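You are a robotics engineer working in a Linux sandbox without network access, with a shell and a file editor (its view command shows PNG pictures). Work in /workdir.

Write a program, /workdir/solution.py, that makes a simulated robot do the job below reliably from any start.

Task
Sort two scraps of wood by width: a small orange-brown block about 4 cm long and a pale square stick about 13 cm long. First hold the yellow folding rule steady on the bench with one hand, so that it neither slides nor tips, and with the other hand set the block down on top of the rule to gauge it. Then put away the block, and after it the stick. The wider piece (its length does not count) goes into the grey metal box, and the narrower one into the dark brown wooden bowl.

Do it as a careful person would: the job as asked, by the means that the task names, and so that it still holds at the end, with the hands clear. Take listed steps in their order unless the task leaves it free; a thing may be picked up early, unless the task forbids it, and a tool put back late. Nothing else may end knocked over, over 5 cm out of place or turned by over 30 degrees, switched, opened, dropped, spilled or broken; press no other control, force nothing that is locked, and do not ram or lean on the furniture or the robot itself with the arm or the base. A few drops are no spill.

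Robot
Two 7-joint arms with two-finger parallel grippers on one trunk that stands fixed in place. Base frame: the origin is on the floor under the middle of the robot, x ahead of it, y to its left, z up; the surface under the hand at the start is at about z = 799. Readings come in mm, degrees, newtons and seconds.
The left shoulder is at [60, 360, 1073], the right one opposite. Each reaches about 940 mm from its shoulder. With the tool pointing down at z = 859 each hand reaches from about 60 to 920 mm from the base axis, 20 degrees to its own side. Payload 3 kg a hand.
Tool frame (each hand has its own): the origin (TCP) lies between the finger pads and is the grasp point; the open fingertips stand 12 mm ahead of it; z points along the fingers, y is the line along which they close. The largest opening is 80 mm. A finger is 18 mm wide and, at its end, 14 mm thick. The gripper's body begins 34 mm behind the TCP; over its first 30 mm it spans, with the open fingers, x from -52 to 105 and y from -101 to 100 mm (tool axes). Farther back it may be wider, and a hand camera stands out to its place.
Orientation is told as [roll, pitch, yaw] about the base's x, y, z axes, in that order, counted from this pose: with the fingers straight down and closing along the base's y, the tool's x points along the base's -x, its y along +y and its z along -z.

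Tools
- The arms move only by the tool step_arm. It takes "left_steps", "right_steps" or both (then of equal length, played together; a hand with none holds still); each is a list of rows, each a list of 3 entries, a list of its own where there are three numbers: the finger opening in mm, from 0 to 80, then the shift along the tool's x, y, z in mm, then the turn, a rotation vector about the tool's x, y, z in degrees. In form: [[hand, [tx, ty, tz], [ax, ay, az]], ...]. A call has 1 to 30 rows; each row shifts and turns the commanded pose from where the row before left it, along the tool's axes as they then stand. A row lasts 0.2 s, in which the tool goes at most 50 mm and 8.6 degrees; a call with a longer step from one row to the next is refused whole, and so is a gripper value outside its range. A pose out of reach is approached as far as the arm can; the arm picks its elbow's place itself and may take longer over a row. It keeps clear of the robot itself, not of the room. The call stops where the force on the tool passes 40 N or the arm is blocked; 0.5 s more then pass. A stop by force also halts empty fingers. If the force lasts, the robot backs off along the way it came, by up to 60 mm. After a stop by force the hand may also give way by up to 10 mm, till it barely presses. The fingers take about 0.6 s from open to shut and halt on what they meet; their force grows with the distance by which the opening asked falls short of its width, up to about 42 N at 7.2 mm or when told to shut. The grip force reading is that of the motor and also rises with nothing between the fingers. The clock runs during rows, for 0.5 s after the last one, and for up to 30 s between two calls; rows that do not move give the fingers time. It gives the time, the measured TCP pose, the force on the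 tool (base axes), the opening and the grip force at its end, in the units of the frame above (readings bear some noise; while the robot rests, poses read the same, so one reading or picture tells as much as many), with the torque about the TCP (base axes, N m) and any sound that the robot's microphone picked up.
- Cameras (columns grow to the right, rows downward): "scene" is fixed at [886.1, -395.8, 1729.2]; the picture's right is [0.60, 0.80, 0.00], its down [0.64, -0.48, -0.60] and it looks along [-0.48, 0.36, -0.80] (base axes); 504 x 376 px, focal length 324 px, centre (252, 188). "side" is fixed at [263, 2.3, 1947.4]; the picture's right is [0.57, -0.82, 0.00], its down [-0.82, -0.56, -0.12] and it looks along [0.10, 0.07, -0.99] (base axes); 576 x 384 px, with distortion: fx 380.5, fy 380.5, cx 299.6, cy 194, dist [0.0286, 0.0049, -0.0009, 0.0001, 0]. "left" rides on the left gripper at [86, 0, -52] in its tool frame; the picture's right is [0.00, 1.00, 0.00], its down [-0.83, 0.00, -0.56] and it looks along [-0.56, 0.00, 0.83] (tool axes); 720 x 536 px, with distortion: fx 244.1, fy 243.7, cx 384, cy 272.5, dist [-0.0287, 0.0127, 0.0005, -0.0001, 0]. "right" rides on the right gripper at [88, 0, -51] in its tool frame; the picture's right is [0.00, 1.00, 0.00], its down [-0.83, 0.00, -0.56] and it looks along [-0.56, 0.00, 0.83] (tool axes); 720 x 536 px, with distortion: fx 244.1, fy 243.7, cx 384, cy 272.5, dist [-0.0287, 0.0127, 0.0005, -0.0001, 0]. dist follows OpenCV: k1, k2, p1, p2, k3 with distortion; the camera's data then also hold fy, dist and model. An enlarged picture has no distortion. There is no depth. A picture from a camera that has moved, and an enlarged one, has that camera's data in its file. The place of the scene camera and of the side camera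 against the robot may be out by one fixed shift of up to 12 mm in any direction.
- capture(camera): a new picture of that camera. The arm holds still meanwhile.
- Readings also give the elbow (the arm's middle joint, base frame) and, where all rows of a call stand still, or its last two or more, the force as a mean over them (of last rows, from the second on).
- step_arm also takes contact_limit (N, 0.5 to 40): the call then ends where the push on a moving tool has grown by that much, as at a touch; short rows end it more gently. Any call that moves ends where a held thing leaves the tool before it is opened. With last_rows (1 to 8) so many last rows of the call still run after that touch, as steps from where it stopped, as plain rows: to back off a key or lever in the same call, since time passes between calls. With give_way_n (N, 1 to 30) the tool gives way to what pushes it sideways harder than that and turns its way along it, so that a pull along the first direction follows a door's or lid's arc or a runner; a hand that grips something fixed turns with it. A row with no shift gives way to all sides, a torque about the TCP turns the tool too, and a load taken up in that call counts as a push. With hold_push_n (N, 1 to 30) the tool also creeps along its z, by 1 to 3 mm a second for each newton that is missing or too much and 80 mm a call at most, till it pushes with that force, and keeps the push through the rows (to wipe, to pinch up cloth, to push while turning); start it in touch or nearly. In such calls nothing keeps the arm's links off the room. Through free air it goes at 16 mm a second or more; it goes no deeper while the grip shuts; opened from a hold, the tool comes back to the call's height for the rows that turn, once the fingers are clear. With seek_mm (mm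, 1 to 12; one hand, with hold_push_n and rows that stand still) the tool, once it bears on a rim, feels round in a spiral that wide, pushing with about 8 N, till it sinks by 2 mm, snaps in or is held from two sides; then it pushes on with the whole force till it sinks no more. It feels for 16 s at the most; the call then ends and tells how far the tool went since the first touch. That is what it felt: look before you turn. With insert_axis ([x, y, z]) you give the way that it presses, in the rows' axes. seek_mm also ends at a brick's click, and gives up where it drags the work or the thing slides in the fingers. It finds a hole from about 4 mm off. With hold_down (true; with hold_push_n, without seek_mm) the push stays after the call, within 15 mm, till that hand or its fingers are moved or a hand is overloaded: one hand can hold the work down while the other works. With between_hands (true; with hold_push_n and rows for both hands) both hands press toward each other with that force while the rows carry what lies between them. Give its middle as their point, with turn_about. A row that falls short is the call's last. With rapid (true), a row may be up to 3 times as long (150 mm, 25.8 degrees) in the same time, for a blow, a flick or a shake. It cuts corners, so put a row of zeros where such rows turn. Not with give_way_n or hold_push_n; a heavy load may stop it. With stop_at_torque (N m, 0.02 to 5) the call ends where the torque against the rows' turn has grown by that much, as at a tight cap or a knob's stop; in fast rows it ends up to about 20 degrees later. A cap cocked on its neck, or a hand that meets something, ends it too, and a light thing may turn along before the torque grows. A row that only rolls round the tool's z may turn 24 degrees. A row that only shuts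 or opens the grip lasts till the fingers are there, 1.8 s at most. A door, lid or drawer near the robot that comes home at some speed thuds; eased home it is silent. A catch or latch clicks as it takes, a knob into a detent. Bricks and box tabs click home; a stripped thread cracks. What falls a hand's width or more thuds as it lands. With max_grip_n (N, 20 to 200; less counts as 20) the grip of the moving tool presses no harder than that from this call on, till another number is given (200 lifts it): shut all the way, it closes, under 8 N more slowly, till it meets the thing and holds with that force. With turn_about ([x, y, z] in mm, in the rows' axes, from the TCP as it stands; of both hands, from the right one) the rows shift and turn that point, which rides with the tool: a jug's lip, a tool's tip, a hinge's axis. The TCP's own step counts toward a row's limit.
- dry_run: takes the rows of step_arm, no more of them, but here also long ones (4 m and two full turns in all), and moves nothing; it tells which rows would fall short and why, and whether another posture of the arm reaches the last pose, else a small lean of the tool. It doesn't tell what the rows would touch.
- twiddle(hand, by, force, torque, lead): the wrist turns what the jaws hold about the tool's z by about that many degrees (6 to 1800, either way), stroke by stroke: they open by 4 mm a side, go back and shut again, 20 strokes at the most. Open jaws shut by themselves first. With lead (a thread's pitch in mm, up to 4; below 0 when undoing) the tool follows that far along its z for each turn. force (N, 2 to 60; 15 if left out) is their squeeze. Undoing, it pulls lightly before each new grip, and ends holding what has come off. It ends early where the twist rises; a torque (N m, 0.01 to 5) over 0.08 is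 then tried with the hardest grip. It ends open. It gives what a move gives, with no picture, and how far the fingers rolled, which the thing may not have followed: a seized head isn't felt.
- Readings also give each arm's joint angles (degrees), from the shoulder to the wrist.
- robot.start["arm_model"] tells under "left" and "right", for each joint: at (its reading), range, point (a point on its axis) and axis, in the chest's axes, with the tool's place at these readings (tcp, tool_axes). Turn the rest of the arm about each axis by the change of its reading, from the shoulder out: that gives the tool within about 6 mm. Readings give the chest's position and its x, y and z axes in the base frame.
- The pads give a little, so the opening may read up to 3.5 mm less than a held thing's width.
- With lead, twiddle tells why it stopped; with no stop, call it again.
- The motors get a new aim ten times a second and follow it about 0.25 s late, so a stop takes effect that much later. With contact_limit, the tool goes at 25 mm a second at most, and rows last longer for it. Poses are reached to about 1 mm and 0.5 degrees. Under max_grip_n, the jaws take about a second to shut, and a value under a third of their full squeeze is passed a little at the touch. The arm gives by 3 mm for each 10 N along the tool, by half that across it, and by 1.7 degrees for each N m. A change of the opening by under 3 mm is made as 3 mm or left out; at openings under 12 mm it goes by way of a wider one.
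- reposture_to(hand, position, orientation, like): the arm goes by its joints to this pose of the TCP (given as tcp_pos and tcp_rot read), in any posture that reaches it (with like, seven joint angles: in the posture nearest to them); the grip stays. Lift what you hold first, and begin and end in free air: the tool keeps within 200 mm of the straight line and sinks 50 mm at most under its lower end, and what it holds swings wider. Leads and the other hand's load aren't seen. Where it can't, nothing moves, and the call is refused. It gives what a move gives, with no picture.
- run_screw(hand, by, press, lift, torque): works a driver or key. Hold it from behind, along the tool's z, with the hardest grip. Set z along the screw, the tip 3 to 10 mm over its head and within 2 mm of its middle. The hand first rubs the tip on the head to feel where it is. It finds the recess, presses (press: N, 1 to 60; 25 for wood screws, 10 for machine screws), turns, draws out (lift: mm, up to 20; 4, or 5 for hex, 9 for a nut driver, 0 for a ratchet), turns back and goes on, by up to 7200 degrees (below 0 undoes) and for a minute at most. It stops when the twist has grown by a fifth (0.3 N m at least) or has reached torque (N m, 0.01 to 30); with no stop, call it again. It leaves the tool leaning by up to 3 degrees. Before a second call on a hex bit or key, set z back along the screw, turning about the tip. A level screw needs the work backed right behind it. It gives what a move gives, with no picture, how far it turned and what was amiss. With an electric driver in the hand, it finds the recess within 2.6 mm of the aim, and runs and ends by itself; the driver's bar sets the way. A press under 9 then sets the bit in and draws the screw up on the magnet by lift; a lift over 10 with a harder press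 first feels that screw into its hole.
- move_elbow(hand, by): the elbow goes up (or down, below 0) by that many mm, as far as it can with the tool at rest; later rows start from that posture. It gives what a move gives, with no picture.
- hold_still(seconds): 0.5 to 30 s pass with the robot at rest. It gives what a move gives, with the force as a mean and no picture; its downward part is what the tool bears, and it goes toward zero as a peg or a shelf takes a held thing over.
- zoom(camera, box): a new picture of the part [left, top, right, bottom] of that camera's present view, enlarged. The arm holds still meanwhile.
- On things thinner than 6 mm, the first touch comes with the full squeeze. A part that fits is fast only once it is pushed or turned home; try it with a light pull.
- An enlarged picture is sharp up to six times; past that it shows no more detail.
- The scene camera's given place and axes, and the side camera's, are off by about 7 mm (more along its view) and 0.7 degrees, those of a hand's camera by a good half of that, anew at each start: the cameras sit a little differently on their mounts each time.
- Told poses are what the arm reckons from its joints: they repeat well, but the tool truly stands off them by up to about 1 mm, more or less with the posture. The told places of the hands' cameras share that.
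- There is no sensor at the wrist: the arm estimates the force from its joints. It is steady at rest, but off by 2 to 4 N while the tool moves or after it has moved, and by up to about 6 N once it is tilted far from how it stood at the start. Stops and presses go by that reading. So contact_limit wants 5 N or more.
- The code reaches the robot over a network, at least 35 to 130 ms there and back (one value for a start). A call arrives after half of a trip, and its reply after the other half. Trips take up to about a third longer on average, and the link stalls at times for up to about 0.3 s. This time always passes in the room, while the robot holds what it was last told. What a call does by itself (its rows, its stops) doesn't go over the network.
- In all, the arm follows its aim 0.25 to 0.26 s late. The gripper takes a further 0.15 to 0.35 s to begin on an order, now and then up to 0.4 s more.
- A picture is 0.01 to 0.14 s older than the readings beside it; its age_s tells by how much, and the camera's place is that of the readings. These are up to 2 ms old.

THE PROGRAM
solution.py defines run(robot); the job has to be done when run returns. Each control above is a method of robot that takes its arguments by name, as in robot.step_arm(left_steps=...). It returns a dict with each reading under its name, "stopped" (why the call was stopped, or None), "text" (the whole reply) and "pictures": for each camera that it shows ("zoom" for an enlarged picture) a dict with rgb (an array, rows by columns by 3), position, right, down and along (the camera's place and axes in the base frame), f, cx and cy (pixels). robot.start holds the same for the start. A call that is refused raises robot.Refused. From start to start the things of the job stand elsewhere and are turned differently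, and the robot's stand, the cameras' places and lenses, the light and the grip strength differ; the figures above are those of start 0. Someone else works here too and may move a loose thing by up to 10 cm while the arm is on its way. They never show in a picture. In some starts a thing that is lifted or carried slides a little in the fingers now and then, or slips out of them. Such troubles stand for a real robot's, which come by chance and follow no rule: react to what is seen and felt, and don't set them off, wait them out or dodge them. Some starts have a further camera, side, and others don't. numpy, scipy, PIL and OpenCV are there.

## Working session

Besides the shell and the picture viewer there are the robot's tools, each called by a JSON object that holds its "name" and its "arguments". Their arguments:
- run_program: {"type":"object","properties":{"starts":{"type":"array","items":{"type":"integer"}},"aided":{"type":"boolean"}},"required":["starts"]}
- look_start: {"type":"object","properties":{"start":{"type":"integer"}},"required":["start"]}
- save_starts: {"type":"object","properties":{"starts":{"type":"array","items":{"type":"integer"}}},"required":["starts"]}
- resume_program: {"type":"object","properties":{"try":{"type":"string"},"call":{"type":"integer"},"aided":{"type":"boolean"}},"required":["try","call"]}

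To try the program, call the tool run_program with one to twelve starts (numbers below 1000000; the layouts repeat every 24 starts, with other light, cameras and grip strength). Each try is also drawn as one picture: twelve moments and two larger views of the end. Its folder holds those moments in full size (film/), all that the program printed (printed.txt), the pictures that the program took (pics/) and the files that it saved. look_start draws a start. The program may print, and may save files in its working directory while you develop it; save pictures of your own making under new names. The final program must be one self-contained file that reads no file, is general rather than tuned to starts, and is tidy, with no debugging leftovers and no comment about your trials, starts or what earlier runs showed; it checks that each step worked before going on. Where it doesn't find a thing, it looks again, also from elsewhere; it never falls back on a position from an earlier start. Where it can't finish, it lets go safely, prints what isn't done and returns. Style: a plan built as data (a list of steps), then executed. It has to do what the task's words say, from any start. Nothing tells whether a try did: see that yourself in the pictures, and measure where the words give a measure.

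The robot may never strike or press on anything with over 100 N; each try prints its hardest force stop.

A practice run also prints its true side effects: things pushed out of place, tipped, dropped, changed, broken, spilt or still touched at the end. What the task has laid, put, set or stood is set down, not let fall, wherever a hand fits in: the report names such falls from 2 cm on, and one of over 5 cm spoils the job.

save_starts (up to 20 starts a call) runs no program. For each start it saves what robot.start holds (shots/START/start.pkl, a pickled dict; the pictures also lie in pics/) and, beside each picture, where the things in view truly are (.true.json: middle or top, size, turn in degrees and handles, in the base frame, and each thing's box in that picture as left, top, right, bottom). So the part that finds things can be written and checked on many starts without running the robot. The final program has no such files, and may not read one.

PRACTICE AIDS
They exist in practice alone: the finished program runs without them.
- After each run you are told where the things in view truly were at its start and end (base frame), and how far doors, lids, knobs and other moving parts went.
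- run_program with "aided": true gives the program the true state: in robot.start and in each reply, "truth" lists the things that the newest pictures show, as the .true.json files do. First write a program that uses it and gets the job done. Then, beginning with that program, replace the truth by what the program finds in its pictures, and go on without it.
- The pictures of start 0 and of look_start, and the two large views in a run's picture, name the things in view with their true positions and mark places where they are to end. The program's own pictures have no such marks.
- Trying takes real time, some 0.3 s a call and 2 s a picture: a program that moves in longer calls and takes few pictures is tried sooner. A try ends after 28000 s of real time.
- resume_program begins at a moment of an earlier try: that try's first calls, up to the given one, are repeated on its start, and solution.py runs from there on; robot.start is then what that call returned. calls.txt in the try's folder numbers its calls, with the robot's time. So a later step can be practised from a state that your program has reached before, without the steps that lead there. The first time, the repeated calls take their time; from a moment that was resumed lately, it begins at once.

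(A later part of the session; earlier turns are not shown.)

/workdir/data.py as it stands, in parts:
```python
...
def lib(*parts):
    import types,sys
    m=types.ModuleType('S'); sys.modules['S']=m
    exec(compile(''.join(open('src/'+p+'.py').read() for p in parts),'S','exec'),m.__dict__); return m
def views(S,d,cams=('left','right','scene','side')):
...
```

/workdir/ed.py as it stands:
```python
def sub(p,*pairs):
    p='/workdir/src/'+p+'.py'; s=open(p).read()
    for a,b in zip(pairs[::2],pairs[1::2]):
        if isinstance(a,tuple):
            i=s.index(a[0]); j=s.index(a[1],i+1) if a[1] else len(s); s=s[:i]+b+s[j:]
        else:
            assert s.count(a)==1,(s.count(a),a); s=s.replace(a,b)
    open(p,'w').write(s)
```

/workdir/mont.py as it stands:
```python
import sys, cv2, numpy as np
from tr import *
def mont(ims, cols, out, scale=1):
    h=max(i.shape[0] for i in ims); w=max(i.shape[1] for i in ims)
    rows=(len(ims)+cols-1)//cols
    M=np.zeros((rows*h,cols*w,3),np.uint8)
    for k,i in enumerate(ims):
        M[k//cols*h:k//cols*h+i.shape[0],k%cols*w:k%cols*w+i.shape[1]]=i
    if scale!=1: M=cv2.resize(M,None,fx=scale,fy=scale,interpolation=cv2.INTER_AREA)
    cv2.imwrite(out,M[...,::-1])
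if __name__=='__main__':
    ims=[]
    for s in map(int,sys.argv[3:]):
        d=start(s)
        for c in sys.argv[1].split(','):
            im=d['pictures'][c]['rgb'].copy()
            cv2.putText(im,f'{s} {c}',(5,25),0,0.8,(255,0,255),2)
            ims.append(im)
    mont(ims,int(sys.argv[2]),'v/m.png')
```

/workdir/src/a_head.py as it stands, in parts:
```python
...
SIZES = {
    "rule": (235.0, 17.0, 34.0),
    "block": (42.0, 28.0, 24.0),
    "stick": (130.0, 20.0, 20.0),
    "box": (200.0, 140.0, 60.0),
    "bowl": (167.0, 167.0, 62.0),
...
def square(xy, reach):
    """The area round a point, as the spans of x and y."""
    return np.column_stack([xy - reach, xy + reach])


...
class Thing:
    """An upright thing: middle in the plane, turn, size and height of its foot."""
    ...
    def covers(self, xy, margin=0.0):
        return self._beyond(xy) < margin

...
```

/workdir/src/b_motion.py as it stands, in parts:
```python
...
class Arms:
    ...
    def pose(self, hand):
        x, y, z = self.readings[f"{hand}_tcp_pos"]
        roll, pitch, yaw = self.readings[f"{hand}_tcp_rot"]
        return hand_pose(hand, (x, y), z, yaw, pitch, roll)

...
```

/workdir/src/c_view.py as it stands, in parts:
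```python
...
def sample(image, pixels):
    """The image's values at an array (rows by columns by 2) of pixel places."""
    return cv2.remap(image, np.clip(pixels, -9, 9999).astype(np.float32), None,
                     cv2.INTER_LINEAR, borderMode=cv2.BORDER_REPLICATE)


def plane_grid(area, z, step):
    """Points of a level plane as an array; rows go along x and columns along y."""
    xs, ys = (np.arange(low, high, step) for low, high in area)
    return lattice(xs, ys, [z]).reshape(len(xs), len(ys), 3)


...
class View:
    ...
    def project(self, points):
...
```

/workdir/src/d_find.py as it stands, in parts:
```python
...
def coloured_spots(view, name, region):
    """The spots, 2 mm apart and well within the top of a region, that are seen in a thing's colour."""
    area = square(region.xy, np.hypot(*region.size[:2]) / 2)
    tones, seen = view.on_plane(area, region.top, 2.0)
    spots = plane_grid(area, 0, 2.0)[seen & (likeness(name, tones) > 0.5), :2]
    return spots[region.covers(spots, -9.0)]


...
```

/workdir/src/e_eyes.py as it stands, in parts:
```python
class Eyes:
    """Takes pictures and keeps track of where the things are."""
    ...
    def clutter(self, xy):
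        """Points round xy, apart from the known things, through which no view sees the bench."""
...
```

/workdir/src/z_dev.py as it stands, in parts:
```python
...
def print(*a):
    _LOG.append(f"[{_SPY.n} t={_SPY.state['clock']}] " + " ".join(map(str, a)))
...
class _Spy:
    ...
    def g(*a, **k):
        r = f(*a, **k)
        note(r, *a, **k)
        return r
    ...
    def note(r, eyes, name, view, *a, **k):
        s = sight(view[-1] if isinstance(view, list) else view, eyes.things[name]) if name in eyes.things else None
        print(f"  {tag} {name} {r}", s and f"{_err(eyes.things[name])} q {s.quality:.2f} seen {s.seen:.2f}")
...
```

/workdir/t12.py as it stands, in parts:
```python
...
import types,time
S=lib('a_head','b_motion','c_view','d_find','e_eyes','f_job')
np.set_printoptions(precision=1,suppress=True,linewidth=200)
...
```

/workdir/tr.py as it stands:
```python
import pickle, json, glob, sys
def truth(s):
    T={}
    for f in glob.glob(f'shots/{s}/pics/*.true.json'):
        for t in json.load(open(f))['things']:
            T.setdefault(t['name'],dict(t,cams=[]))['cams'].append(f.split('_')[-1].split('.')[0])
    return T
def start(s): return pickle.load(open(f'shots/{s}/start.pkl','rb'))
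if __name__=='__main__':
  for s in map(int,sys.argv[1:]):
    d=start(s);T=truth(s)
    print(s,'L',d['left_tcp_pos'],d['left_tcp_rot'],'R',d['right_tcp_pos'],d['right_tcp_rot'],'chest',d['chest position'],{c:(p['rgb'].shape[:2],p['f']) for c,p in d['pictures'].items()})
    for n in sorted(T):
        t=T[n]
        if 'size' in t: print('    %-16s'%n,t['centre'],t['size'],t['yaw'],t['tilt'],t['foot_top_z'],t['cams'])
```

{"name": "run_program", "arguments": {"starts": [15,12,14,16,17,18,19,24,25,26,27,28], "aided": true}}

```text
start 15: the program ran to its end; ended at 50 s after 31 calls; force stops 0; side effects: offcut is still touched; picture: runs/007_start15/film.png
truly, at the start (base frame, mm): folding rule middle [493.0, -6.0, 812.0], turned 150.0 degrees; wood offcut middle [677.0, 88.0, 807.0], turned 164.0 degrees; offcut tray middle [449.0, 227.0, 825.0], turned 75.0 degrees; ash pen blank middle [631.0, -395.0, 805.0], turned 84.0 degrees; walnut bowl middle [492.0, -445.0, 826.0], turned 0.0 degrees; skew scraper middle [738.0, 326.0, 813.0], turned 93.0 degrees; tailstock lock lever middle [952.0, 47.0, 1025.0], turned to -0.0 degrees (shut 0.0, open 80.0); dovetail scraper middle [806.0, 292.0, 813.0], turned 96.0 degrees; meter power button middle [747.0, -332.0, 818.0], slid to -0.0 (shut 0.0, open 2.0); banjo lock lever middle [867.0, 509.0, 934.0], turned to -0.0 degrees (shut 0.0, open 70.0); moisture meter middle [788.0, -328.0, 806.0], turned 5.0 degrees; pencil middle [854.0, 65.0, 799.0], turned 91.0 degrees; tailstock middle [1050.0, 73.0, 1050.0], slid to 0.0 (shut 0.0, open 380.0); tool rest lock handle middle [942.0, 526.0, 1057.0], turned to -0.0 degrees (shut 0.0, open 50.0)
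truly, at the end (base frame, mm): folding rule middle [493.0, -6.0, 812.0], turned 150.0 degrees; wood offcut middle [677.0, 88.0, 807.0], turned 165.0 degrees; offcut tray middle [449.0, 227.0, 825.0], turned 75.0 degrees; ash pen blank middle [631.0, -395.0, 805.0], turned 84.0 degrees; walnut bowl middle [492.0, -445.0, 826.0], turned 0.0 degrees; pencil middle [854.0, 65.0, 799.0], turned 91.0 degrees; skew scraper middle [738.0, 326.0, 813.0], turned 93.0 degrees; dovetail scraper middle [806.0, 292.0, 813.0], turned 96.0 degrees; felt buffer middle [850.0, -177.0, 819.0], turned -85.0 degrees; tailstock lock lever middle [952.0, 47.0, 1025.0], turned to -0.0 degrees (shut 0.0, open 80.0); paint brush middle [668.0, -595.0, 802.0], turned -83.0 degrees; finishing oil bottle middle [960.0, -222.0, 874.0], turned -85.0 degrees; meter power button middle [747.0, -332.0, 818.0], slid to -0.0 (shut 0.0, open 2.0); moisture meter middle [788.0, -328.0, 806.0], turned 5.0 degrees; oil bottle cap middle [960.0, -222.0, 949.0], turned -85.0 degrees; tailstock middle [1050.0, 73.0, 1050.0], slid to 0.0 (shut 0.0, open 380.0)
truly, parts that move: tailstock lock lever turns from 0 (shut) to 80 (open) degrees: -0 at the start, -0 to -0 on the way, -0 at the end; meter power button slides from 0 (shut) to 2 (open) mm: -0 at the start, -0 to -0 on the way, -0 at the end; banjo lock lever turns from 0 (shut) to 70 (open) degrees: -0 at the start, -0 to -0 on the way, -0 at the end; tailstock slides from 0 (shut) to 380 (open) mm: 0 at the start, 0 to 0 on the way, 0 at the end; tool rest lock handle turns from 0 (shut) to 50 (open) degrees: -0 at the start, -0 to -0 on the way, -0 at the end

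start 12: the program ran to its end; ended at 45 s after 26 calls; force stops 0; side effects: offcut is still touched; picture: runs/007_start12/film.png
truly, at the start (base frame, mm): folding rule middle [374.0, -17.0, 826.0], turned -51.0 degrees; wood offcut middle [571.0, -16.0, 821.0], turned 73.0 degrees; offcut tray middle [441.0, 408.0, 839.0], turned -38.0 degrees; ash pen blank middle [572.0, -181.0, 819.0], turned -8.0 degrees; walnut bowl middle [377.0, -385.0, 840.0], turned 15.0 degrees; skew scraper middle [755.0, 209.0, 827.0], turned 81.0 degrees; banjo lock lever middle [919.0, 363.0, 948.0], turned to -0.0 degrees (shut 0.0, open 70.0); dovetail scraper middle [815.0, 163.0, 827.0], turned 84.0 degrees; tool rest lock handle middle [996.0, 364.0, 1071.0], turned to -0.0 degrees (shut 0.0, open 50.0); tool rest stem middle [990.0, 414.0, 1080.0], slid to -0.0 (shut 0.0, open 35.0); meter power button middle [631.0, -436.0, 832.0], slid to -0.0 (shut 0.0, open 2.0); moisture meter middle [672.0, -441.0, 820.0], turned -7.0 degrees; tool rest banjo middle [1039.0, 409.0, 1009.0], slid to 0.0 (shut 0.0, open 85.0); felt buffer middle [763.0, -305.0, 833.0], turned -97.0 degrees
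truly, at the end (base frame, mm): folding rule middle [374.0, -17.0, 826.0], turned -51.0 degrees; wood offcut middle [571.0, -16.0, 821.0], turned 73.0 degrees; offcut tray middle [441.0, 408.0, 839.0], turned -38.0 degrees; ash pen blank middle [572.0, -181.0, 819.0], turned -8.0 degrees; walnut bowl middle [377.0, -385.0, 840.0], turned 15.0 degrees; pencil middle [816.0, -70.0, 813.0], turned 79.0 degrees; skew scraper middle [755.0, 209.0, 827.0], turned 81.0 degrees; dovetail scraper middle [815.0, 163.0, 827.0], turned 84.0 degrees; meter power button middle [631.0, -436.0, 832.0], slid to -0.0 (shut 0.0, open 2.0); felt buffer middle [763.0, -305.0, 833.0], turned -97.0 degrees; moisture meter middle [672.0, -441.0, 820.0], turned -7.0 degrees; paint brush middle [499.0, -677.0, 816.0], turned -95.0 degrees; oak bowl middle [677.0, -577.0, 838.0], turned -97.0 degrees; tailstock lock lever middle [909.0, -107.0, 1038.0], turned to -0.0 degrees (shut 0.0, open 80.0); wax tin lid middle [569.0, -726.0, 841.0], turned -97.0 degrees; wax tin middle [569.0, -726.0, 826.0], turned -97.0 degrees
truly, parts that move: banjo lock lever turns from 0 (shut) to 70 (open) degrees: -0 at the start, -0 to -0 on the way, -0 at the end; tool rest lock handle turns from 0 (shut) to 50 (open) degrees: -0 at the start, -0 to -0 on the way, -0 at the end; tool rest stem slides from 0 (shut) to 35 (open) mm: -0 at the start, -0 to -0 on the way, -0 at the end; meter power button slides from 0 (shut) to 2 (open) mm: -0 at the start, -0 to -0 on the way, -0 at the end; tool rest banjo slides from 0 (shut) to 85 (open) mm: 0 at the start, 0 to 0 on the way, 0 at the end; tailstock lock lever turns from 0 (shut) to 80 (open) degrees: -0 at the start, -0 to -0 on the way, -0 at the end

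start 14: the program ran to its end; ended at 45 s after 26 calls; force stops 0; side effects: offcut is still touched; picture: runs/007_start14/film.png
truly, at the start (base frame, mm): folding rule middle [376.0, 246.0, 818.0], turned -167.0 degrees; wood offcut middle [547.0, 89.0, 813.0], turned -132.0 degrees; offcut tray middle [526.0, 437.0, 831.0], turned -97.0 degrees; ash pen blank middle [607.0, -185.0, 811.0], turned -3.0 degrees; walnut bowl middle [403.0, -313.0, 832.0], turned 126.0 degrees; tailstock lock lever middle [919.0, 5.0, 1030.0], turned to -0.0 degrees (shut 0.0, open 80.0); oil bottle cap middle [910.0, -264.0, 954.0], turned -88.0 degrees; tailstock handwheel middle [1014.0, -59.0, 1181.0], turned to 0.0 degrees (shut 0.0, open 9000.0); skew scraper middle [722.0, 296.0, 818.0], turned 90.0 degrees; felt buffer middle [804.0, -212.0, 825.0], turned -88.0 degrees; banjo lock lever middle [863.0, 471.0, 940.0], turned to -0.0 degrees (shut 0.0, open 70.0); tailstock quill middle [1011.0, 53.0, 1179.0], slid to 0.0 (shut 0.0, open 75.0); finishing oil bottle middle [910.0, -264.0, 880.0], turned -88.0 degrees; tailstock middle [1018.0, 24.0, 1056.0], slid to 0.0 (shut 0.0, open 380.0); meter power button middle [691.0, -360.0, 823.0], slid to -0.0 (shut 0.0, open 2.0); dovetail scraper middle [788.0, 259.0, 818.0], turned 93.0 degrees
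truly, at the end (base frame, mm): folding rule middle [376.0, 246.0, 818.0], turned -167.0 degrees; wood offcut middle [546.0, 90.0, 813.0], turned -132.0 degrees; offcut tray middle [526.0, 437.0, 831.0], turned -97.0 degrees; ash pen blank middle [607.0, -185.0, 811.0], turned -3.0 degrees; walnut bowl middle [403.0, -313.0, 832.0], turned 126.0 degrees; skew scraper middle [722.0, 296.0, 818.0], turned 90.0 degrees; pencil middle [822.0, 29.0, 804.0], turned 88.0 degrees; dovetail scraper middle [788.0, 259.0, 818.0], turned 93.0 degrees; paint brush middle [595.0, -618.0, 807.0], turned -86.0 degrees; meter power button middle [691.0, -360.0, 823.0], slid to -0.0 (shut 0.0, open 2.0); felt buffer middle [804.0, -212.0, 825.0], turned -88.0 degrees; moisture meter middle [732.0, -359.0, 812.0], turned 2.0 degrees; wax tin lid middle [671.0, -656.0, 832.0], turned -88.0 degrees; oak bowl middle [757.0, -493.0, 829.0], turned -88.0 degrees; wax tin middle [671.0, -656.0, 818.0], turned -88.0 degrees; tailstock lock lever middle [919.0, 5.0, 1030.0], turned to -0.0 degrees (shut 0.0, open 80.0)
truly, parts that move: tailstock lock lever turns from 0 (shut) to 80 (open) degrees: -0 at the start, -0 to -0 on the way, -0 at the end; tailstock handwheel turns from 0 (shut) to 9000 (open) degrees: 0 at the start, 0 to 0 on the way, 0 at the end; banjo lock lever turns from 0 (shut) to 70 (open) degrees: -0 at the start, -0 to -0 on the way, -0 at the end; tailstock quill slides from 0 (shut) to 75 (open) mm: 0 at the start, 0 to 0 on the way, 0 at the end; tailstock slides from 0 (shut) to 380 (open) mm: 0 at the start, 0 to 0 on the way, 0 at the end; meter power button slides from 0 (shut) to 2 (open) mm: -0 at the start, -0 to -0 on the way, -0 at the end

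start 16: the program ran to its end; ended at 50 s after 33 calls; force stops 0; side effects: offcut is still touched; picture: runs/007_start16/film.png
truly, at the start (base frame, mm): folding rule middle [477.0, 23.0, 821.0], turned 162.0 degrees; wood offcut middle [585.0, 257.0, 816.0], turned 140.0 degrees; offcut tray middle [444.0, 315.0, 834.0], turned 81.0 degrees; ash pen blank middle [697.0, -151.0, 814.0], turned 95.0 degrees; walnut bowl middle [460.0, -281.0, 835.0], turned 134.0 degrees; meter power button middle [748.0, -283.0, 827.0], slid to -0.0 (shut 0.0, open 2.0); skew scraper middle [746.0, 375.0, 822.0], turned 92.0 degrees; moisture meter middle [789.0, -279.0, 815.0], turned 5.0 degrees; dovetail scraper middle [814.0, 340.0, 822.0], turned 95.0 degrees; tailstock lock lever middle [958.0, 93.0, 1034.0], turned to -0.0 degrees (shut 0.0, open 80.0); oak bowl middle [820.0, -412.0, 833.0], turned -85.0 degrees; oil bottle cap middle [962.0, -175.0, 958.0], turned -85.0 degrees; pencil middle [859.0, 112.0, 808.0], turned 91.0 degrees; felt buffer middle [853.0, -129.0, 828.0], turned -85.0 degrees
truly, at the end (base frame, mm): folding rule middle [477.0, 23.0, 821.0], turned 162.0 degrees; wood offcut middle [584.0, 257.0, 816.0], turned 140.0 degrees; offcut tray middle [430.0, 238.0, 834.0], turned 81.0 degrees; ash pen blank middle [697.0, -151.0, 814.0], turned 95.0 degrees; walnut bowl middle [460.0, -281.0, 835.0], turned 134.0 degrees; skew scraper middle [746.0, 375.0, 822.0], turned 92.0 degrees; dovetail scraper middle [814.0, 340.0, 822.0], turned 95.0 degrees; pencil middle [859.0, 112.0, 808.0], turned 91.0 degrees; paint brush middle [665.0, -545.0, 811.0], turned -83.0 degrees; wax tin lid middle [743.0, -579.0, 836.0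], turned -85.0 degrees; meter power button middle [748.0, -283.0, 827.0], slid to -0.0 (shut 0.0, open 2.0); wax tin middle [743.0, -579.0, 821.0], turned -85.0 degrees
truly, parts that move: meter power button slides from 0 (shut) to 2 (open) mm: -0 at the start, -0 to -0 on the way, -0 at the end; tailstock lock lever turns from 0 (shut) to 80 (open) degrees: -0 at the start, -0 to -0 on the way, -0 at the end; banjo lock lever turns from 0 (shut) to 70 (open) degrees: -0 at the start, -0 to -0 on the way, -0 at the end

start 17: the program ran to its end; ended at 53 s after 33 calls; force stops 0; side effects: offcut is still touched; picture: runs/007_start17/film.png
truly, at the start (base frame, mm): folding rule middle [460.0, 32.0, 821.0], turned 145.0 degrees; wood offcut middle [622.0, 114.0, 816.0], turned 133.0 degrees; offcut tray middle [484.0, 394.0, 834.0], turned 145.0 degrees; ash pen blank middle [602.0, -140.0, 814.0], turned 156.0 degrees; walnut bowl middle [483.0, -488.0, 835.0], turned 92.0 degrees; meter power button middle [714.0, -268.0, 827.0], slid to -0.0 (shut 0.0, open 2.0); moisture meter middle [755.0, -264.0, 815.0], turned 6.0 degrees; skew scraper middle [693.0, 389.0, 821.0], turned 94.0 degrees; oak bowl middle [790.0, -396.0, 832.0], turned -84.0 degrees; felt buffer middle [814.0, -111.0, 828.0], turned -84.0 degrees; dovetail scraper middle [762.0, 357.0, 821.0], turned 97.0 degrees; paint brush middle [639.0, -533.0, 810.0], turned -82.0 degrees; oil bottle cap middle [925.0, -155.0, 957.0], turned -84.0 degrees; tailstock lock lever middle [912.0, 114.0, 1033.0], turned to -0.0 degrees (shut 0.0, open 80.0); wax tin lid middle [718.0, -564.0, 835.0], turned -84.0 degrees; oil cup middle [894.0, -243.0, 826.0], turned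 -84.0 degrees
truly, at the end (base frame, mm): folding rule middle [460.0, 32.0, 821.0], turned 145.0 degrees; wood offcut middle [622.0, 114.0, 816.0], turned 133.0 degrees; offcut tray middle [484.0, 394.0, 834.0], turned 145.0 degrees; ash pen blank middle [602.0, -140.0, 814.0], turned 156.0 degrees; walnut bowl middle [483.0, -488.0, 835.0], turned 92.0 degrees; pencil middle [813.0, 130.0, 808.0], turned 92.0 degrees; skew scraper middle [693.0, 389.0, 821.0], turned 94.0 degrees; dovetail scraper middle [762.0, 357.0, 821.0], turned 97.0 degrees; felt buffer middle [814.0, -111.0, 828.0], turned -84.0 degrees; tailstock lock lever middle [912.0, 114.0, 1033.0], turned to -0.0 degrees (shut 0.0, open 80.0); paint brush middle [639.0, -533.0, 810.0], turned -82.0 degrees; meter power button middle [714.0, -268.0, 827.0], slid to -0.0 (shut 0.0, open 2.0); moisture meter middle [755.0, -264.0, 815.0], turned 6.0 degrees; finishing oil bottle middle [925.0, -155.0, 883.0], turned -84.0 degrees; wax tin lid middle [718.0, -564.0, 835.0], turned -84.0 degrees; wax tin middle [718.0, -564.0, 821.0], turned -84.0 degrees
truly, parts that move: meter power button slides from 0 (shut) to 2 (open) mm: -0 at the start, -0 to -0 on the way, -0 at the end; tailstock lock lever turns from 0 (shut) to 80 (open) degrees: -0 at the start, -0 to -0 on the way, -0 at the end; banjo lock lever turns from 0 (shut) to 70 (open) degrees: -0 at the start, -0 to -0 on the way, -0 at the end

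start 18: the program ran to its end; ended at 45 s after 29 calls; force stops 0; side effects: offcut is still touched; picture: runs/007_start18/film.png
truly, at the start (base frame, mm): folding rule middle [378.0, 73.0, 816.0], turned -7.0 degrees; wood offcut middle [576.0, 304.0, 811.0], turned 52.0 degrees; offcut tray middle [449.0, 479.0, 829.0], turned 158.0 degrees; ash pen blank middle [572.0, -213.0, 809.0], turned 148.0 degrees; walnut bowl middle [414.0, -541.0, 830.0], turned 128.0 degrees; meter power button middle [673.0, -350.0, 822.0], slid to -0.0 (shut 0.0, open 2.0); oil bottle cap middle [894.0, -259.0, 953.0], turned -90.0 degrees; moisture meter middle [714.0, -350.0, 810.0], turned 0.0 degrees; felt buffer middle [789.0, -205.0, 823.0], turned -90.0 degrees; skew scraper middle [718.0, 305.0, 817.0], turned 88.0 degrees; tailstock lock lever middle [909.0, 10.0, 1029.0], turned to -0.0 degrees (shut 0.0, open 80.0); finishing oil bottle middle [894.0, -259.0, 878.0], turned -90.0 degrees
truly, at the end (base frame, mm): folding rule middle [378.0, 73.0, 816.0], turned -7.0 degrees; wood offcut middle [576.0, 304.0, 811.0], turned 52.0 degrees; offcut tray middle [449.0, 479.0, 829.0], turned 158.0 degrees; ash pen blank middle [572.0, -213.0, 809.0], turned 148.0 degrees; walnut bowl middle [414.0, -541.0, 830.0], turned 128.0 degrees; skew scraper middle [718.0, 305.0, 817.0], turned 88.0 degrees; dovetail scraper middle [783.0, 266.0, 817.0], turned 91.0 degrees; pencil middle [812.0, 36.0, 803.0], turned 86.0 degrees; banjo lock lever middle [862.0, 477.0, 938.0], turned to -0.0 degrees (shut 0.0, open 70.0); paint brush middle [572.0, -606.0, 806.0], turned -88.0 degrees; meter power button middle [673.0, -350.0, 822.0], slid to -0.0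 (shut 0.0, open 2.0); wax tin lid middle [647.0, -646.0, 831.0], turned -90.0 degrees; moisture meter middle [714.0, -350.0, 810.0], turned 0.0 degrees; oak bowl middle [736.0, -485.0, 828.0], turned -90.0 degrees; wax tin middle [647.0, -646.0, 816.0], turned -90.0 degrees
truly, parts that move: meter power button slides from 0 (shut) to 2 (open) mm: -0 at the start, -0 to -0 on the way, -0 at the end; tailstock lock lever turns from 0 (shut) to 80 (open) degrees: -0 at the start, -0 to -0 on the way, -0 at the end; banjo lock lever turns from 0 (shut) to 70 (open) degrees: -0 at the start, -0 to -0 on the way, -0 at the end

start 19: the program ran to its end; ended at 41 s after 24 calls; force stops 0; side effects: offcut is still touched; picture: runs/007_start19/film.png
truly, at the start (base frame, mm): folding rule middle [449.0, -63.0, 813.0], turned 173.0 degrees; wood offcut middle [721.0, -43.0, 808.0], turned 141.0 degrees; offcut tray middle [473.0, 481.0, 826.0], turned -84.0 degrees; ash pen blank middle [704.0, -168.0, 806.0], turned -168.0 degrees; walnut bowl middle [403.0, -500.0, 827.0], turned -16.0 degrees; skew scraper middle [780.0, 236.0, 814.0], turned 87.0 degrees; meter power button middle [716.0, -419.0, 819.0], slid to -0.0 (shut 0.0, open 2.0); dovetail scraper middle [844.0, 195.0, 814.0], turned 90.0 degrees
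truly, at the end (base frame, mm): folding rule middle [449.0, -63.0, 813.0], turned 173.0 degrees; wood offcut middle [721.0, -43.0, 808.0], turned 141.0 degrees; offcut tray middle [473.0, 481.0, 826.0], turned -84.0 degrees; ash pen blank middle [704.0, -168.0, 806.0], turned -168.0 degrees; walnut bowl middle [403.0, -500.0, 827.0], turned -16.0 degrees; pencil middle [866.0, -37.0, 800.0], turned 85.0 degrees; felt buffer middle [836.0, -276.0, 820.0], turned -91.0 degrees; dovetail scraper middle [844.0, 195.0, 814.0], turned 90.0 degrees; skew scraper middle [780.0, 236.0, 814.0], turned 87.0 degrees; tailstock lock lever middle [962.0, -65.0, 1026.0], turned to -0.0 degrees (shut 0.0, open 80.0); finishing oil bottle middle [940.0, -333.0, 875.0], turned -91.0 degrees; meter power button middle [716.0, -419.0, 819.0], slid to -0.0 (shut 0.0, open 2.0); moisture meter middle [758.0, -420.0, 807.0], turned -1.0 degrees; oil bottle cap middle [940.0, -333.0, 950.0], turned -91.0 degrees; oil cup middle [898.0, -417.0, 819.0], turned -91.0 degrees; tailstock middle [1063.0, -51.0, 1051.0], slid to 0.0 (shut 0.0, open 380.0)
truly, parts that move: meter power button slides from 0 (shut) to 2 (open) mm: -0 at the start, -0 to -0 on the way, -0 at the end; tailstock lock lever turns from 0 (shut) to 80 (open) degrees: -0 at the start, -0 to -0 on the way, -0 at the end; banjo lock lever turns from 0 (shut) to 70 (open) degrees: -0 at the start, -0 to -0 on the way, -0 at the end; tailstock slides from 0 (shut) to 380 (open) mm: 0 at the start, 0 to 0 on the way, 0 at the end; tailstock quill slides from 0 (shut) to 75 (open) mm: 0 at the start, 0 to 0 on the way, 0 at the end

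start 24: the program ran to its end; ended at 52 s after 33 calls; force stops 0; side effects: offcut is still touched; picture: runs/007_start24/film.png
truly, at the start (base frame, mm): folding rule middle [398.0, 105.0, 813.0], turned 105.0 degrees; wood offcut middle [615.0, 299.0, 808.0], turned -146.0 degrees; offcut tray middle [376.0, 468.0, 826.0], turned -92.0 degrees; ash pen blank middle [730.0, -166.0, 806.0], turned 128.0 degrees; walnut bowl middle [492.0, -318.0, 827.0], turned 110.0 degrees; skew scraper middle [755.0, 327.0, 814.0], turned 89.0 degrees
truly, at the end (base frame, mm): folding rule middle [398.0, 105.0, 813.0], turned 105.0 degrees; wood offcut middle [615.0, 299.0, 808.0], turned -146.0 degrees; offcut tray middle [376.0, 468.0, 826.0], turned -92.0 degrees; ash pen blank middle [730.0, -166.0, 806.0], turned 128.0 degrees; walnut bowl middle [492.0, -318.0, 827.0], turned 110.0 degrees; skew scraper middle [755.0, 327.0, 814.0], turned 89.0 degrees; dovetail scraper middle [821.0, 288.0, 813.0], turned 92.0 degrees; pencil middle [852.0, 58.0, 800.0], turned 87.0 degrees; paint brush middle [620.0, -587.0, 803.0], turned -87.0 degrees; meter power button middle [718.0, -330.0, 819.0], slid to -0.0 (shut 0.0, open 2.0); wax tin lid middle [696.0, -625.0, 828.0], turned -89.0 degrees; wax tin middle [696.0, -625.0, 813.0], turned -89.0 degrees; moisture meter middle [759.0, -329.0, 807.0], turned 1.0 degrees
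truly, parts that move: meter power button slides from 0 (shut) to 2 (open) mm: -0 at the start, -0 to -0 on the way, -0 at the end; tailstock lock lever turns from 0 (shut) to 80 (open) degrees: -0 at the start, -0 to -0 on the way, -0 at the end; banjo lock lever turns from 0 (shut) to 70 (open) degrees: -0 at the start, -0 to -0 on the way, -0 at the end

start 25: the program ran to its end; ended at 42 s after 26 calls; force stops 0; side effects: offcut is still touched; picture: runs/007_start25/film.png
truly, at the start (base frame, mm): folding rule middle [513.0, -70.0, 808.0], turned -110.0 degrees; wood offcut middle [616.0, 179.0, 803.0], turned 90.0 degrees; offcut tray middle [401.0, 239.0, 821.0], turned -109.0 degrees; ash pen blank middle [671.0, -161.0, 801.0], turned 0.0 degrees; walnut bowl middle [461.0, -328.0, 822.0], turned 118.0 degrees; meter power button middle [696.0, -298.0, 814.0], slid to -0.0 (shut 0.0, open 2.0); moisture meter middle [737.0, -296.0, 802.0], turned 3.0 degrees; skew scraper middle [708.0, 359.0, 809.0], turned 91.0 degrees; dovetail scraper middle [775.0, 323.0, 809.0], turned 94.0 degrees; tailstock lock lever middle [913.0, 73.0, 1021.0], turned to -0.0 degrees (shut 0.0, open 80.0); oak bowl middle [765.0, -429.0, 820.0], turned -87.0 degrees; paint brush middle [608.0, -559.0, 798.0], turned -85.0 degrees; banjo lock lever middle [843.0, 538.0, 930.0], turned to -0.0 degrees (shut 0.0, open 70.0); felt buffer middle [804.0, -147.0, 815.0], turned -87.0 degrees; oil bottle cap middle [912.0, -196.0, 945.0], turned -87.0 degrees; tool rest lock handle middle [919.0, 552.0, 1053.0], turned to -0.0 degrees (shut 0.0, open 50.0)
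truly, at the end (base frame, mm): folding rule middle [513.0, -70.0, 808.0], turned -110.0 degrees; wood offcut middle [615.0, 179.0, 803.0], turned 90.0 degrees; offcut tray middle [401.0, 239.0, 821.0], turned -109.0 degrees; ash pen blank middle [671.0, -161.0, 801.0], turned 0.0 degrees; walnut bowl middle [461.0, -328.0, 822.0], turned 118.0 degrees; skew scraper middle [708.0, 359.0, 809.0], turned 91.0 degrees; dovetail scraper middle [775.0, 323.0, 809.0], turned 94.0 degrees; pencil middle [815.0, 94.0, 795.0], turned 89.0 degrees; paint brush middle [608.0, -559.0, 798.0], turned -85.0 degrees; felt buffer middle [804.0, -147.0, 815.0], turned -87.0 degrees; tailstock lock lever middle [913.0, 73.0, 1021.0], turned to -0.0 degrees (shut 0.0, open 80.0); wax tin lid middle [685.0, -594.0, 823.0], turned -87.0 degrees; meter power button middle [696.0, -298.0, 814.0], slid to -0.0 (shut 0.0, open 2.0); wax tin middle [685.0, -594.0, 808.0], turned -87.0 degrees; oak bowl middle [765.0, -429.0, 820.0], turned -87.0 degrees; banjo lock lever middle [843.0, 538.0, 930.0], turned to -0.0 degrees (shut 0.0, open 70.0)
truly, parts that move: meter power button slides from 0 (shut) to 2 (open) mm: -0 at the start, -0 to -0 on the way, -0 at the end; tailstock lock lever turns from 0 (shut) to 80 (open) degrees: -0 at the start, -0 to -0 on the way, -0 at the end; banjo lock lever turns from 0 (shut) to 70 (open) degrees: -0 at the start, -0 to -0 on the way, -0 at the end; tool rest lock handle turns from 0 (shut) to 50 (open) degrees: -0 at the start, -0 to -0 on the way, -0 at the end; tailstock slides from 0 (shut) to 380 (open) mm: 0 at the start, 0 to 0 on the way, 0 at the end

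start 26: the program ran to its end; ended at 47 s after 27 calls; force stops 0; side effects: offcut is still touched; picture: runs/007_start26/film.png
truly, at the start (base frame, mm): folding rule middle [491.0, -187.0, 814.0], turned 83.0 degrees; wood offcut middle [732.0, 23.0, 809.0], turned 60.0 degrees; offcut tray middle [384.0, 489.0, 827.0], turned 108.0 degrees; ash pen blank middle [661.0, -181.0, 807.0], turned 87.0 degrees; walnut bowl middle [414.0, -497.0, 828.0], turned -15.0 degrees; meter power button middle [691.0, -384.0, 820.0], slid to -0.0 (shut 0.0, open 2.0); moisture meter middle [733.0, -383.0, 808.0], turned 1.0 degrees; felt buffer middle [806.0, -237.0, 821.0], turned -89.0 degrees; oak bowl middle [756.0, -518.0, 825.0], turned -89.0 degrees; oil bottle cap middle [912.0, -289.0, 950.0], turned -89.0 degrees; oil cup middle [873.0, -375.0, 819.0], turned -89.0 degrees; finishing oil bottle middle [912.0, -289.0, 876.0], turned -89.0 degrees; paint brush middle [594.0, -641.0, 803.0], turned -87.0 degrees
truly, at the end (base frame, mm): folding rule middle [491.0, -187.0, 814.0], turned 83.0 degrees; wood offcut middle [733.0, 23.0, 809.0], turned 60.0 degrees; offcut tray middle [384.0, 489.0, 827.0], turned 108.0 degrees; ash pen blank middle [661.0, -181.0, 807.0], turned 87.0 degrees; walnut bowl middle [414.0, -497.0, 828.0], turned -15.0 degrees; pencil middle [826.0, 4.0, 801.0], turned 87.0 degrees; dovetail scraper middle [794.0, 234.0, 814.0], turned 92.0 degrees; skew scraper middle [728.0, 272.0, 814.0], turned 89.0 degrees; felt buffer middle [806.0, -237.0, 821.0], turned -89.0 degrees; tailstock lock lever middle [923.0, -21.0, 1026.0], turned to -0.0 degrees (shut 0.0, open 80.0); finishing oil bottle middle [912.0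, -289.0, 876.0], turned -89.0 degrees; tailstock middle [1022.0, -2.0, 1052.0], slid to 0.0 (shut 0.0, open 380.0); meter power button middle [691.0, -384.0, 820.0], slid to -0.0 (shut 0.0, open 2.0); oil bottle cap middle [912.0, -289.0, 950.0], turned -89.0 degrees; paint brush middle [594.0, -641.0, 803.0], turned -87.0 degrees; moisture meter middle [733.0, -383.0, 808.0], turned 1.0 degrees
truly, parts that move: meter power button slides from 0 (shut) to 2 (open) mm: -0 at the start, -0 to -0 on the way, -0 at the end; tailstock lock lever turns from 0 (shut) to 80 (open) degrees: -0 at the start, -0 to -0 on the way, -0 at the end; banjo lock lever turns from 0 (shut) to 70 (open) degrees: -0 at the start, -0 to -0 on the way, -0 at the end; tailstock slides from 0 (shut) to 380 (open) mm: 0 at the start, 0 to 0 on the way, 0 at the end; tailstock quill slides from 0 (shut) to 75 (open) mm: 0 at the start, 0 to 0 on the way, 0 at the end; tailstock handwheel turns from 0 (shut) to 9000 (open) degrees: 0 at the start, 0 to 0 on the way, 0 at the end

start 27: the program ran to its end; ended at 41 s after 25 calls; force stops 0; side effects: offcut is still touched; picture: runs/007_start27/film.png
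truly, at the start (base frame, mm): folding rule middle [477.0, 108.0, 807.0], turned -33.0 degrees; wood offcut middle [652.0, 180.0, 802.0], turned 38.0 degrees; offcut tray middle [438.0, 575.0, 820.0], turned -162.0 degrees; ash pen blank middle [615.0, -115.0, 800.0], turned -14.0 degrees; walnut bowl middle [513.0, -338.0, 822.0], turned 56.0 degrees; skew scraper middle [751.0, 313.0, 808.0], turned 91.0 degrees; oil bottle cap middle [948.0, -245.0, 944.0], turned -87.0 degrees; meter power button middle [730.0, -344.0, 813.0], slid to -0.0 (shut 0.0, open 2.0); moisture meter middle [771.0, -343.0, 801.0], turned 3.0 degrees; felt buffer middle [840.0, -194.0, 814.0], turned -87.0 degrees; dovetail scraper middle [817.0, 276.0, 808.0], turned 94.0 degrees; tailstock lock lever middle [952.0, 24.0, 1020.0], turned to -0.0 degrees (shut 0.0, open 80.0); banjo lock lever middle [888.0, 490.0, 930.0], turned to -0.0 degrees (shut 0.0, open 70.0); finishing oil bottle middle [948.0, -245.0, 869.0], turned -87.0 degrees; tailstock handwheel middle [1049.0, -38.0, 1171.0], turned to 0.0 degrees (shut 0.0, open 9000.0)
truly, at the end (base frame, mm): folding rule middle [477.0, 108.0, 807.0], turned -33.0 degrees; wood offcut middle [653.0, 179.0, 803.0], turned 39.0 degrees; offcut tray middle [438.0, 575.0, 820.0], turned -162.0 degrees; ash pen blank middle [615.0, -115.0, 800.0], turned -14.0 degrees; walnut bowl middle [513.0, -338.0, 822.0], turned 56.0 degrees; skew scraper middle [751.0, 313.0, 808.0], turned 91.0 degrees; dovetail scraper middle [817.0, 276.0, 808.0], turned 94.0 degrees; pencil middle [855.0, 47.0, 794.0], turned 89.0 degrees; tailstock lock lever middle [952.0, 24.0, 1020.0], turned to -0.0 degrees (shut 0.0, open 80.0); paint brush middle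 [638.0, -604.0, 797.0], turned -85.0 degrees; banjo lock lever middle [888.0, 490.0, 930.0], turned to -0.0 degrees (shut 0.0, open 70.0); felt buffer middle [840.0, -194.0, 814.0], turned -87.0 degrees; meter power button middle [730.0, -344.0, 813.0], slid to -0.0 (shut 0.0, open 2.0); wax tin lid middle [715.0, -640.0, 822.0], turned -87.0 degrees
truly, parts that move: meter power button slides from 0 (shut) to 2 (open) mm: -0 at the start, -0 to -0 on the way, -0 at the end; tailstock lock lever turns from 0 (shut) to 80 (open) degrees: -0 at the start, -0 to -0 on the way, -0 at the end; banjo lock lever turns from 0 (shut) to 70 (open) degrees: -0 at the start, -0 to -0 on the way, -0 at the end; tailstock handwheel turns from 0 (shut) to 9000 (open) degrees: 0 at the start, 0 to 0 on the way, 0 at the end

start 28: the program ran to its end; ended at 52 s after 33 calls; force stops 0; side effects: offcut is still touched; picture: runs/007_start28/film.png
truly, at the start (base frame, mm): folding rule middle [421.0, 20.0, 818.0], turned -120.0 degrees; wood offcut middle [613.0, 227.0, 813.0], turned 23.0 degrees; offcut tray middle [444.0, 382.0, 831.0], turned 38.0 degrees; ash pen blank middle [588.0, -191.0, 811.0], turned 38.0 degrees; walnut bowl middle [365.0, -299.0, 832.0], turned -174.0 degrees; skew scraper middle [767.0, 207.0, 819.0], turned 82.0 degrees; tailstock lock lever middle [922.0, -109.0, 1030.0], turned to -0.0 degrees (shut 0.0, open 80.0); banjo lock lever middle [930.0, 361.0, 940.0], turned to -0.0 degrees (shut 0.0, open 70.0); felt buffer middle [778.0, -308.0, 825.0], turned -96.0 degrees; dovetail scraper middle [827.0, 161.0, 819.0], turned 85.0 degrees; pencil middle [829.0, -72.0, 805.0], turned 80.0 degrees; meter power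 button middle [645.0, -439.0, 824.0], slid to -0.0 (shut 0.0, open 2.0); moisture meter middle [687.0, -443.0, 812.0], turned -6.0 degrees
truly, at the end (base frame, mm): folding rule middle [421.0, 20.0, 818.0], turned -120.0 degrees; wood offcut middle [613.0, 226.0, 813.0], turned 23.0 degrees; offcut tray middle [444.0, 382.0, 831.0], turned 38.0 degrees; ash pen blank middle [588.0, -191.0, 811.0], turned 38.0 degrees; walnut bowl middle [365.0, -299.0, 832.0], turned -174.0 degrees; skew scraper middle [767.0, 207.0, 819.0], turned 82.0 degrees; dovetail scraper middle [827.0, 161.0, 819.0], turned 85.0 degrees; meter power button middle [645.0, -439.0, 824.0], slid to -0.0 (shut 0.0, open 2.0); banjo lock lever middle [930.0, 361.0, 940.0], turned to -0.0 degrees (shut 0.0, open 70.0); pencil middle [829.0, -72.0, 805.0], turned 80.0 degrees; moisture meter middle [687.0, -443.0, 812.0], turned -6.0 degrees; paint brush middle [515.0, -681.0, 808.0], turned -94.0 degrees; oak bowl middle [692.0, -580.0, 830.0], turned -96.0 degrees; wax tin lid middle [585.0, -729.0, 833.0], turned -96.0 degrees; wax tin middle [585.0, -729.0, 818.0], turned -96.0 degrees
truly, parts that move: tailstock lock lever turns from 0 (shut) to 80 (open) degrees: -0 at the start, -0 to -0 on the way, -0 at the end; banjo lock lever turns from 0 (shut) to 70 (open) degrees: -0 at the start, -0 to -0 on the way, -0 at the end; meter power button slides from 0 (shut) to 2 (open) mm: -0 at the start, -0 to -0 on the way, -0 at the end; tailstock slides from 0 (shut) to 380 (open) mm: 0 at the start, 0 to 0 on the way, 0 at the end
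```

```bash
cd /workdir && python sm.py 'runs/007*'
```

```text
007_start12 bench 809.7(388) 808.5(342) 809 ev 1.04 1.75 1.33 0.86 0.88 26 t=45.2 !!!!NOT DONE
      [26 t=45.2] CRASH Traceback (most recent call last):
      ValueError: setting an array element with a sequence. The requested array has an inhomogeneous shape after 1 dimensions. The detected shape was (4,) + inhomogeneous part.
007_start14 bench 800.8(490) 801.0(490) 801 ev 0.72 1.96 0.87 1.20 1.11 26 t=45.4 !!!!NOT DONE
      [26 t=45.4] CRASH Traceback (most recent call last):
      ValueError: setting an array element with a sequence. The requested array has an inhomogeneous shape after 1 dimensions. The detected shape was (4,) + inhomogeneous part.
007_start15 bench 796.3(243) 794.8(647) 795 ev 1.05 1.36 0.72 1.41 1.16 31 t=49.9 !!!!NOT DONE
      [31 t=49.9] CRASH Traceback (most recent call last):
      ValueError: setting an array element with a sequence. The requested array has an inhomogeneous shape after 1 dimensions. The detected shape was (4,) + inhomogeneous part.
007_start16 bench 804.2(478) 804.0(424) 804 ev 1.15 1.55 1.16 1.16 1.29 33 t=49.7 !!!!NOT DONE
      [14 t=26.9]    MOVED box [444, 315, 834] 81.0 -> [430, 238, 834] 81.0 tilt 0 [585.1, 257.9, 897.9] [421.2, -429.6, 1090.6]
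      [33 t=49.7] CRASH Traceback (most recent call last):
      ValueError: setting an array element with a sequence. The requested array has an inhomogeneous shape after 1 dimensions. The detected shape was (4,) + inhomogeneous part.
007_start17 bench 804.2(289) 804.3(610) 804 ev 1.01 1.75 1.13 1.25 1.05 33 t=52.6 !!!!NOT DONE
      [33 t=52.6] CRASH Traceback (most recent call last):
      ValueError: setting an array element with a sequence. The requested array has an inhomogeneous shape after 1 dimensions. The detected shape was (4,) + inhomogeneous part.
007_start18 bench 798.8(463) 799.6(414) 799 ev 1.18 1.48 1.15 0.82 0.63 29 t=45.2 !!!!NOT DONE
      [29 t=45.2] CRASH Traceback (most recent call last):
      ValueError: setting an array element with a sequence. The requested array has an inhomogeneous shape after 1 dimensions. The detected shape was (4,) + inhomogeneous part.
007_start19 bench 796.2(659) 795.4(547) 796 ev 1.08 1.40 0.88 0.74 0.73 24 t=40.8 !!!!NOT DONE
      [24 t=40.8] CRASH Traceback (most recent call last):
      ValueError: setting an array element with a sequence. The requested array has an inhomogeneous shape after 1 dimensions. The detected shape was (4,) + inhomogeneous part.
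007_start24 bench 796.4(785) 796.3(511) 796 ev 1.12 1.50 1.01 0.49 1.32 33 t=51.7 !!!!NOT DONE
      [12 t=24.9]   follow rule True err [ 6.8 -1.8] yaw -0.3 top 0.4 q 1.33 seen 0.53
      [18 t=32.4]   follow block True err [-0.2  0.8] yaw 4.5 top 0.4 q 1.29 seen 1.00
      [33 t=51.7] CRASH Traceback (most recent call last):
      ValueError: setting an array element with a sequence. The requested array has an inhomogeneous shape after 1 dimensions. The detected shape was (4,) + inhomogeneous part.
007_start25 bench 791.4(526) 791.1(182) 791 ev 1.43 1.70 1.31 1.11 1.19 26 t=42.0 !!!!NOT DONE
      [26 t=42] CRASH Traceback (most recent call last):
      ValueError: setting an array element with a sequence. The requested array has an inhomogeneous shape after 1 dimensions. The detected shape was (4,) + inhomogeneous part.
007_start26 bench 796.8(662) 796.7(598) 797 ev 1.30 1.44 1.44 0.48 0.78 27 t=47.0 !!!!NOT DONE
      [27 t=47] CRASH Traceback (most recent call last):
      ValueError: setting an array element with a sequence. The requested array has an inhomogeneous shape after 1 dimensions. The detected shape was (4,) + inhomogeneous part.
007_start27 bench 790.7(652) 790.7(529) 790 ev 1.25 1.21 1.15 0.51 1.31 25 t=40.6 !!!!NOT DONE
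      [25 t=40.6] CRASH Traceback (most recent call last):
      ValueError: setting an array element with a sequence. The requested array has an inhomogeneous shape after 1 dimensions. The detected shape was (4,) + inhomogeneous part.
007_start28 bench 801.3(353) 801.8(782) 801 ev 1.02 1.34 1.44 0.79 0.91 33 t=51.7 !!!!NOT DONE
      [33 t=51.7] CRASH Traceback (most recent call last):
      ValueError: setting an array element with a sequence. The requested array has an inhomogeneous shape after 1 dimensions. The detected shape was (4,) + inhomogeneous part.
```

```bash
cd /workdir && grep -A30 CRASH runs/007_start28/dev.txt | grep -v '\^\|~~' | tail -12 | cut -c1-160; grep -n "^def \|^class \|^[A-Za-z_]* = " solution.py | sed 's/.*:\(def \|class \)\?\([A-Za-z_]*\).*/\2/' | sort | uniq -d; grep -n "drawn_back" solution.py | cut -c1-150
```

```text
    step.action(job, *step.arguments)
  File "solution.py", line 1300, in g
    r = f(*a, **k)
  File "solution.py", line 1081, in pick_up
    self.take_hold(hand, name, grasp)
  File "solution.py", line 1301, in g
    note(r, *a, **k)
  File "solution.py", line 1316, in <lambda>
    _wrap(Job, "take_hold", lambda r, job, hand, name, pose, *a: print("  took", name, (job.arms.pose(hand) - pose).round(1), job.arms.width(hand)))
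ValueError: setting an array element with a sequence. The requested array has an inhomogeneous shape after 1 dimensions. The detected shape was (4,) + inhomogen

[33 t=51.7] cpu 16

108:def drawn_back(pose, length):
1049:        if not arms.feel(hand, drawn_back(pose, run_in), stride=5.0, limit=8.0):
1053:            arms.settle(hand, drawn_back(pose, run_in))
1072:                hover = drawn_back(grasp.pose, HOVER)
1083:        arms.move({hand: [drawn_back(grasp.pose, 20)]}, stride=10.0)
1096:                hover = drawn_back(hold, HOVER)
```

```bash
cd /workdir && python - <<'E'
from ed import sub
sub('z_dev','''        note(r, *a, **k)
        return r''','''        try: note(r, *a, **k)
        except Exception as e: print("note Error", name, e)
        return r''','''name, pose, *a: print("  took", name, (job.arms.pose(hand) - pose)''','''name, g, *a: print("  took", name, (job.arms.pose(hand) - g.pose)''')
E
sed -i 's/\[r\[.view.\] for r in D if r\[.cam.\]==h\]\[:3\]/[r["view"] for r in D if r["cam"]==h][(d>"runs\/005"):][:3]/' data.py
cat > t13.py <<'E'
from data import *
from mont import mont
import sys,types
S=lib('a_head','b_motion','c_view','d_find','e_eyes','f_job')
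ims=[]
for d in sys.argv[1:]:
    D,b=views(S,d); D=D[2:]
    E=S.Eyes(None,None); E.bench=b
    for r in D[:8]: E.views[r['cam']].append(r['view'])
    T=D[7]['truth']
    for n in S.SIZES: E.things[n]=S.Thing(n,np.array(T[n]['centre'][:2]),T[n]['yaw'],S.SIZES[n],b)
    v=D[7]['view']; im=v.picture['rgb'].copy(); th=E.things['box']
    sp=S.coloured_spots(v,'box',S.replace(th,xy=v.pose[:2],size=(250.,250.,60))); sp=sp[~th.covers(sp,25)]; print(d,'strays',len(sp))
    for q in v.project(np.c_[sp,np.full(len(sp),th.top)]): cv2.circle(im,tuple(int(x) for x in q),1,(255,0,255),-1)
    ims.append(cv2.resize(im,(484,360)))
    for n,k in(('block',6),('stick',1)):
        xy=E.things[n].xy; P=E.clutter(xy); A=S.square(xy,180.); v=D[k]['view']
        im=S.sample(v.picture['rgb'],v.project(S.plane_grid(A,b+20,1.))).copy()
        for p in P: cv2.circle(im,(int(p[1]-A[1,0]),int(p[0]-A[0,0])),1,(0,255,0) if p[2]-b<28 else (0,0,255) if p[2]-b<46 else (255,0,0),-1)
        ims.append(im)
mont(ims,3,'v/m.png',.8)
E
export OMP_NUM_THREADS=1 OPENBLAS_NUM_THREADS=1; python t13.py runs/007_start{24,28,17,25}
```

```text
runs/007_start24 strays 295
runs/007_start28 strays 164
runs/007_start17 strays 164
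runs/007_start25 strays 0
```

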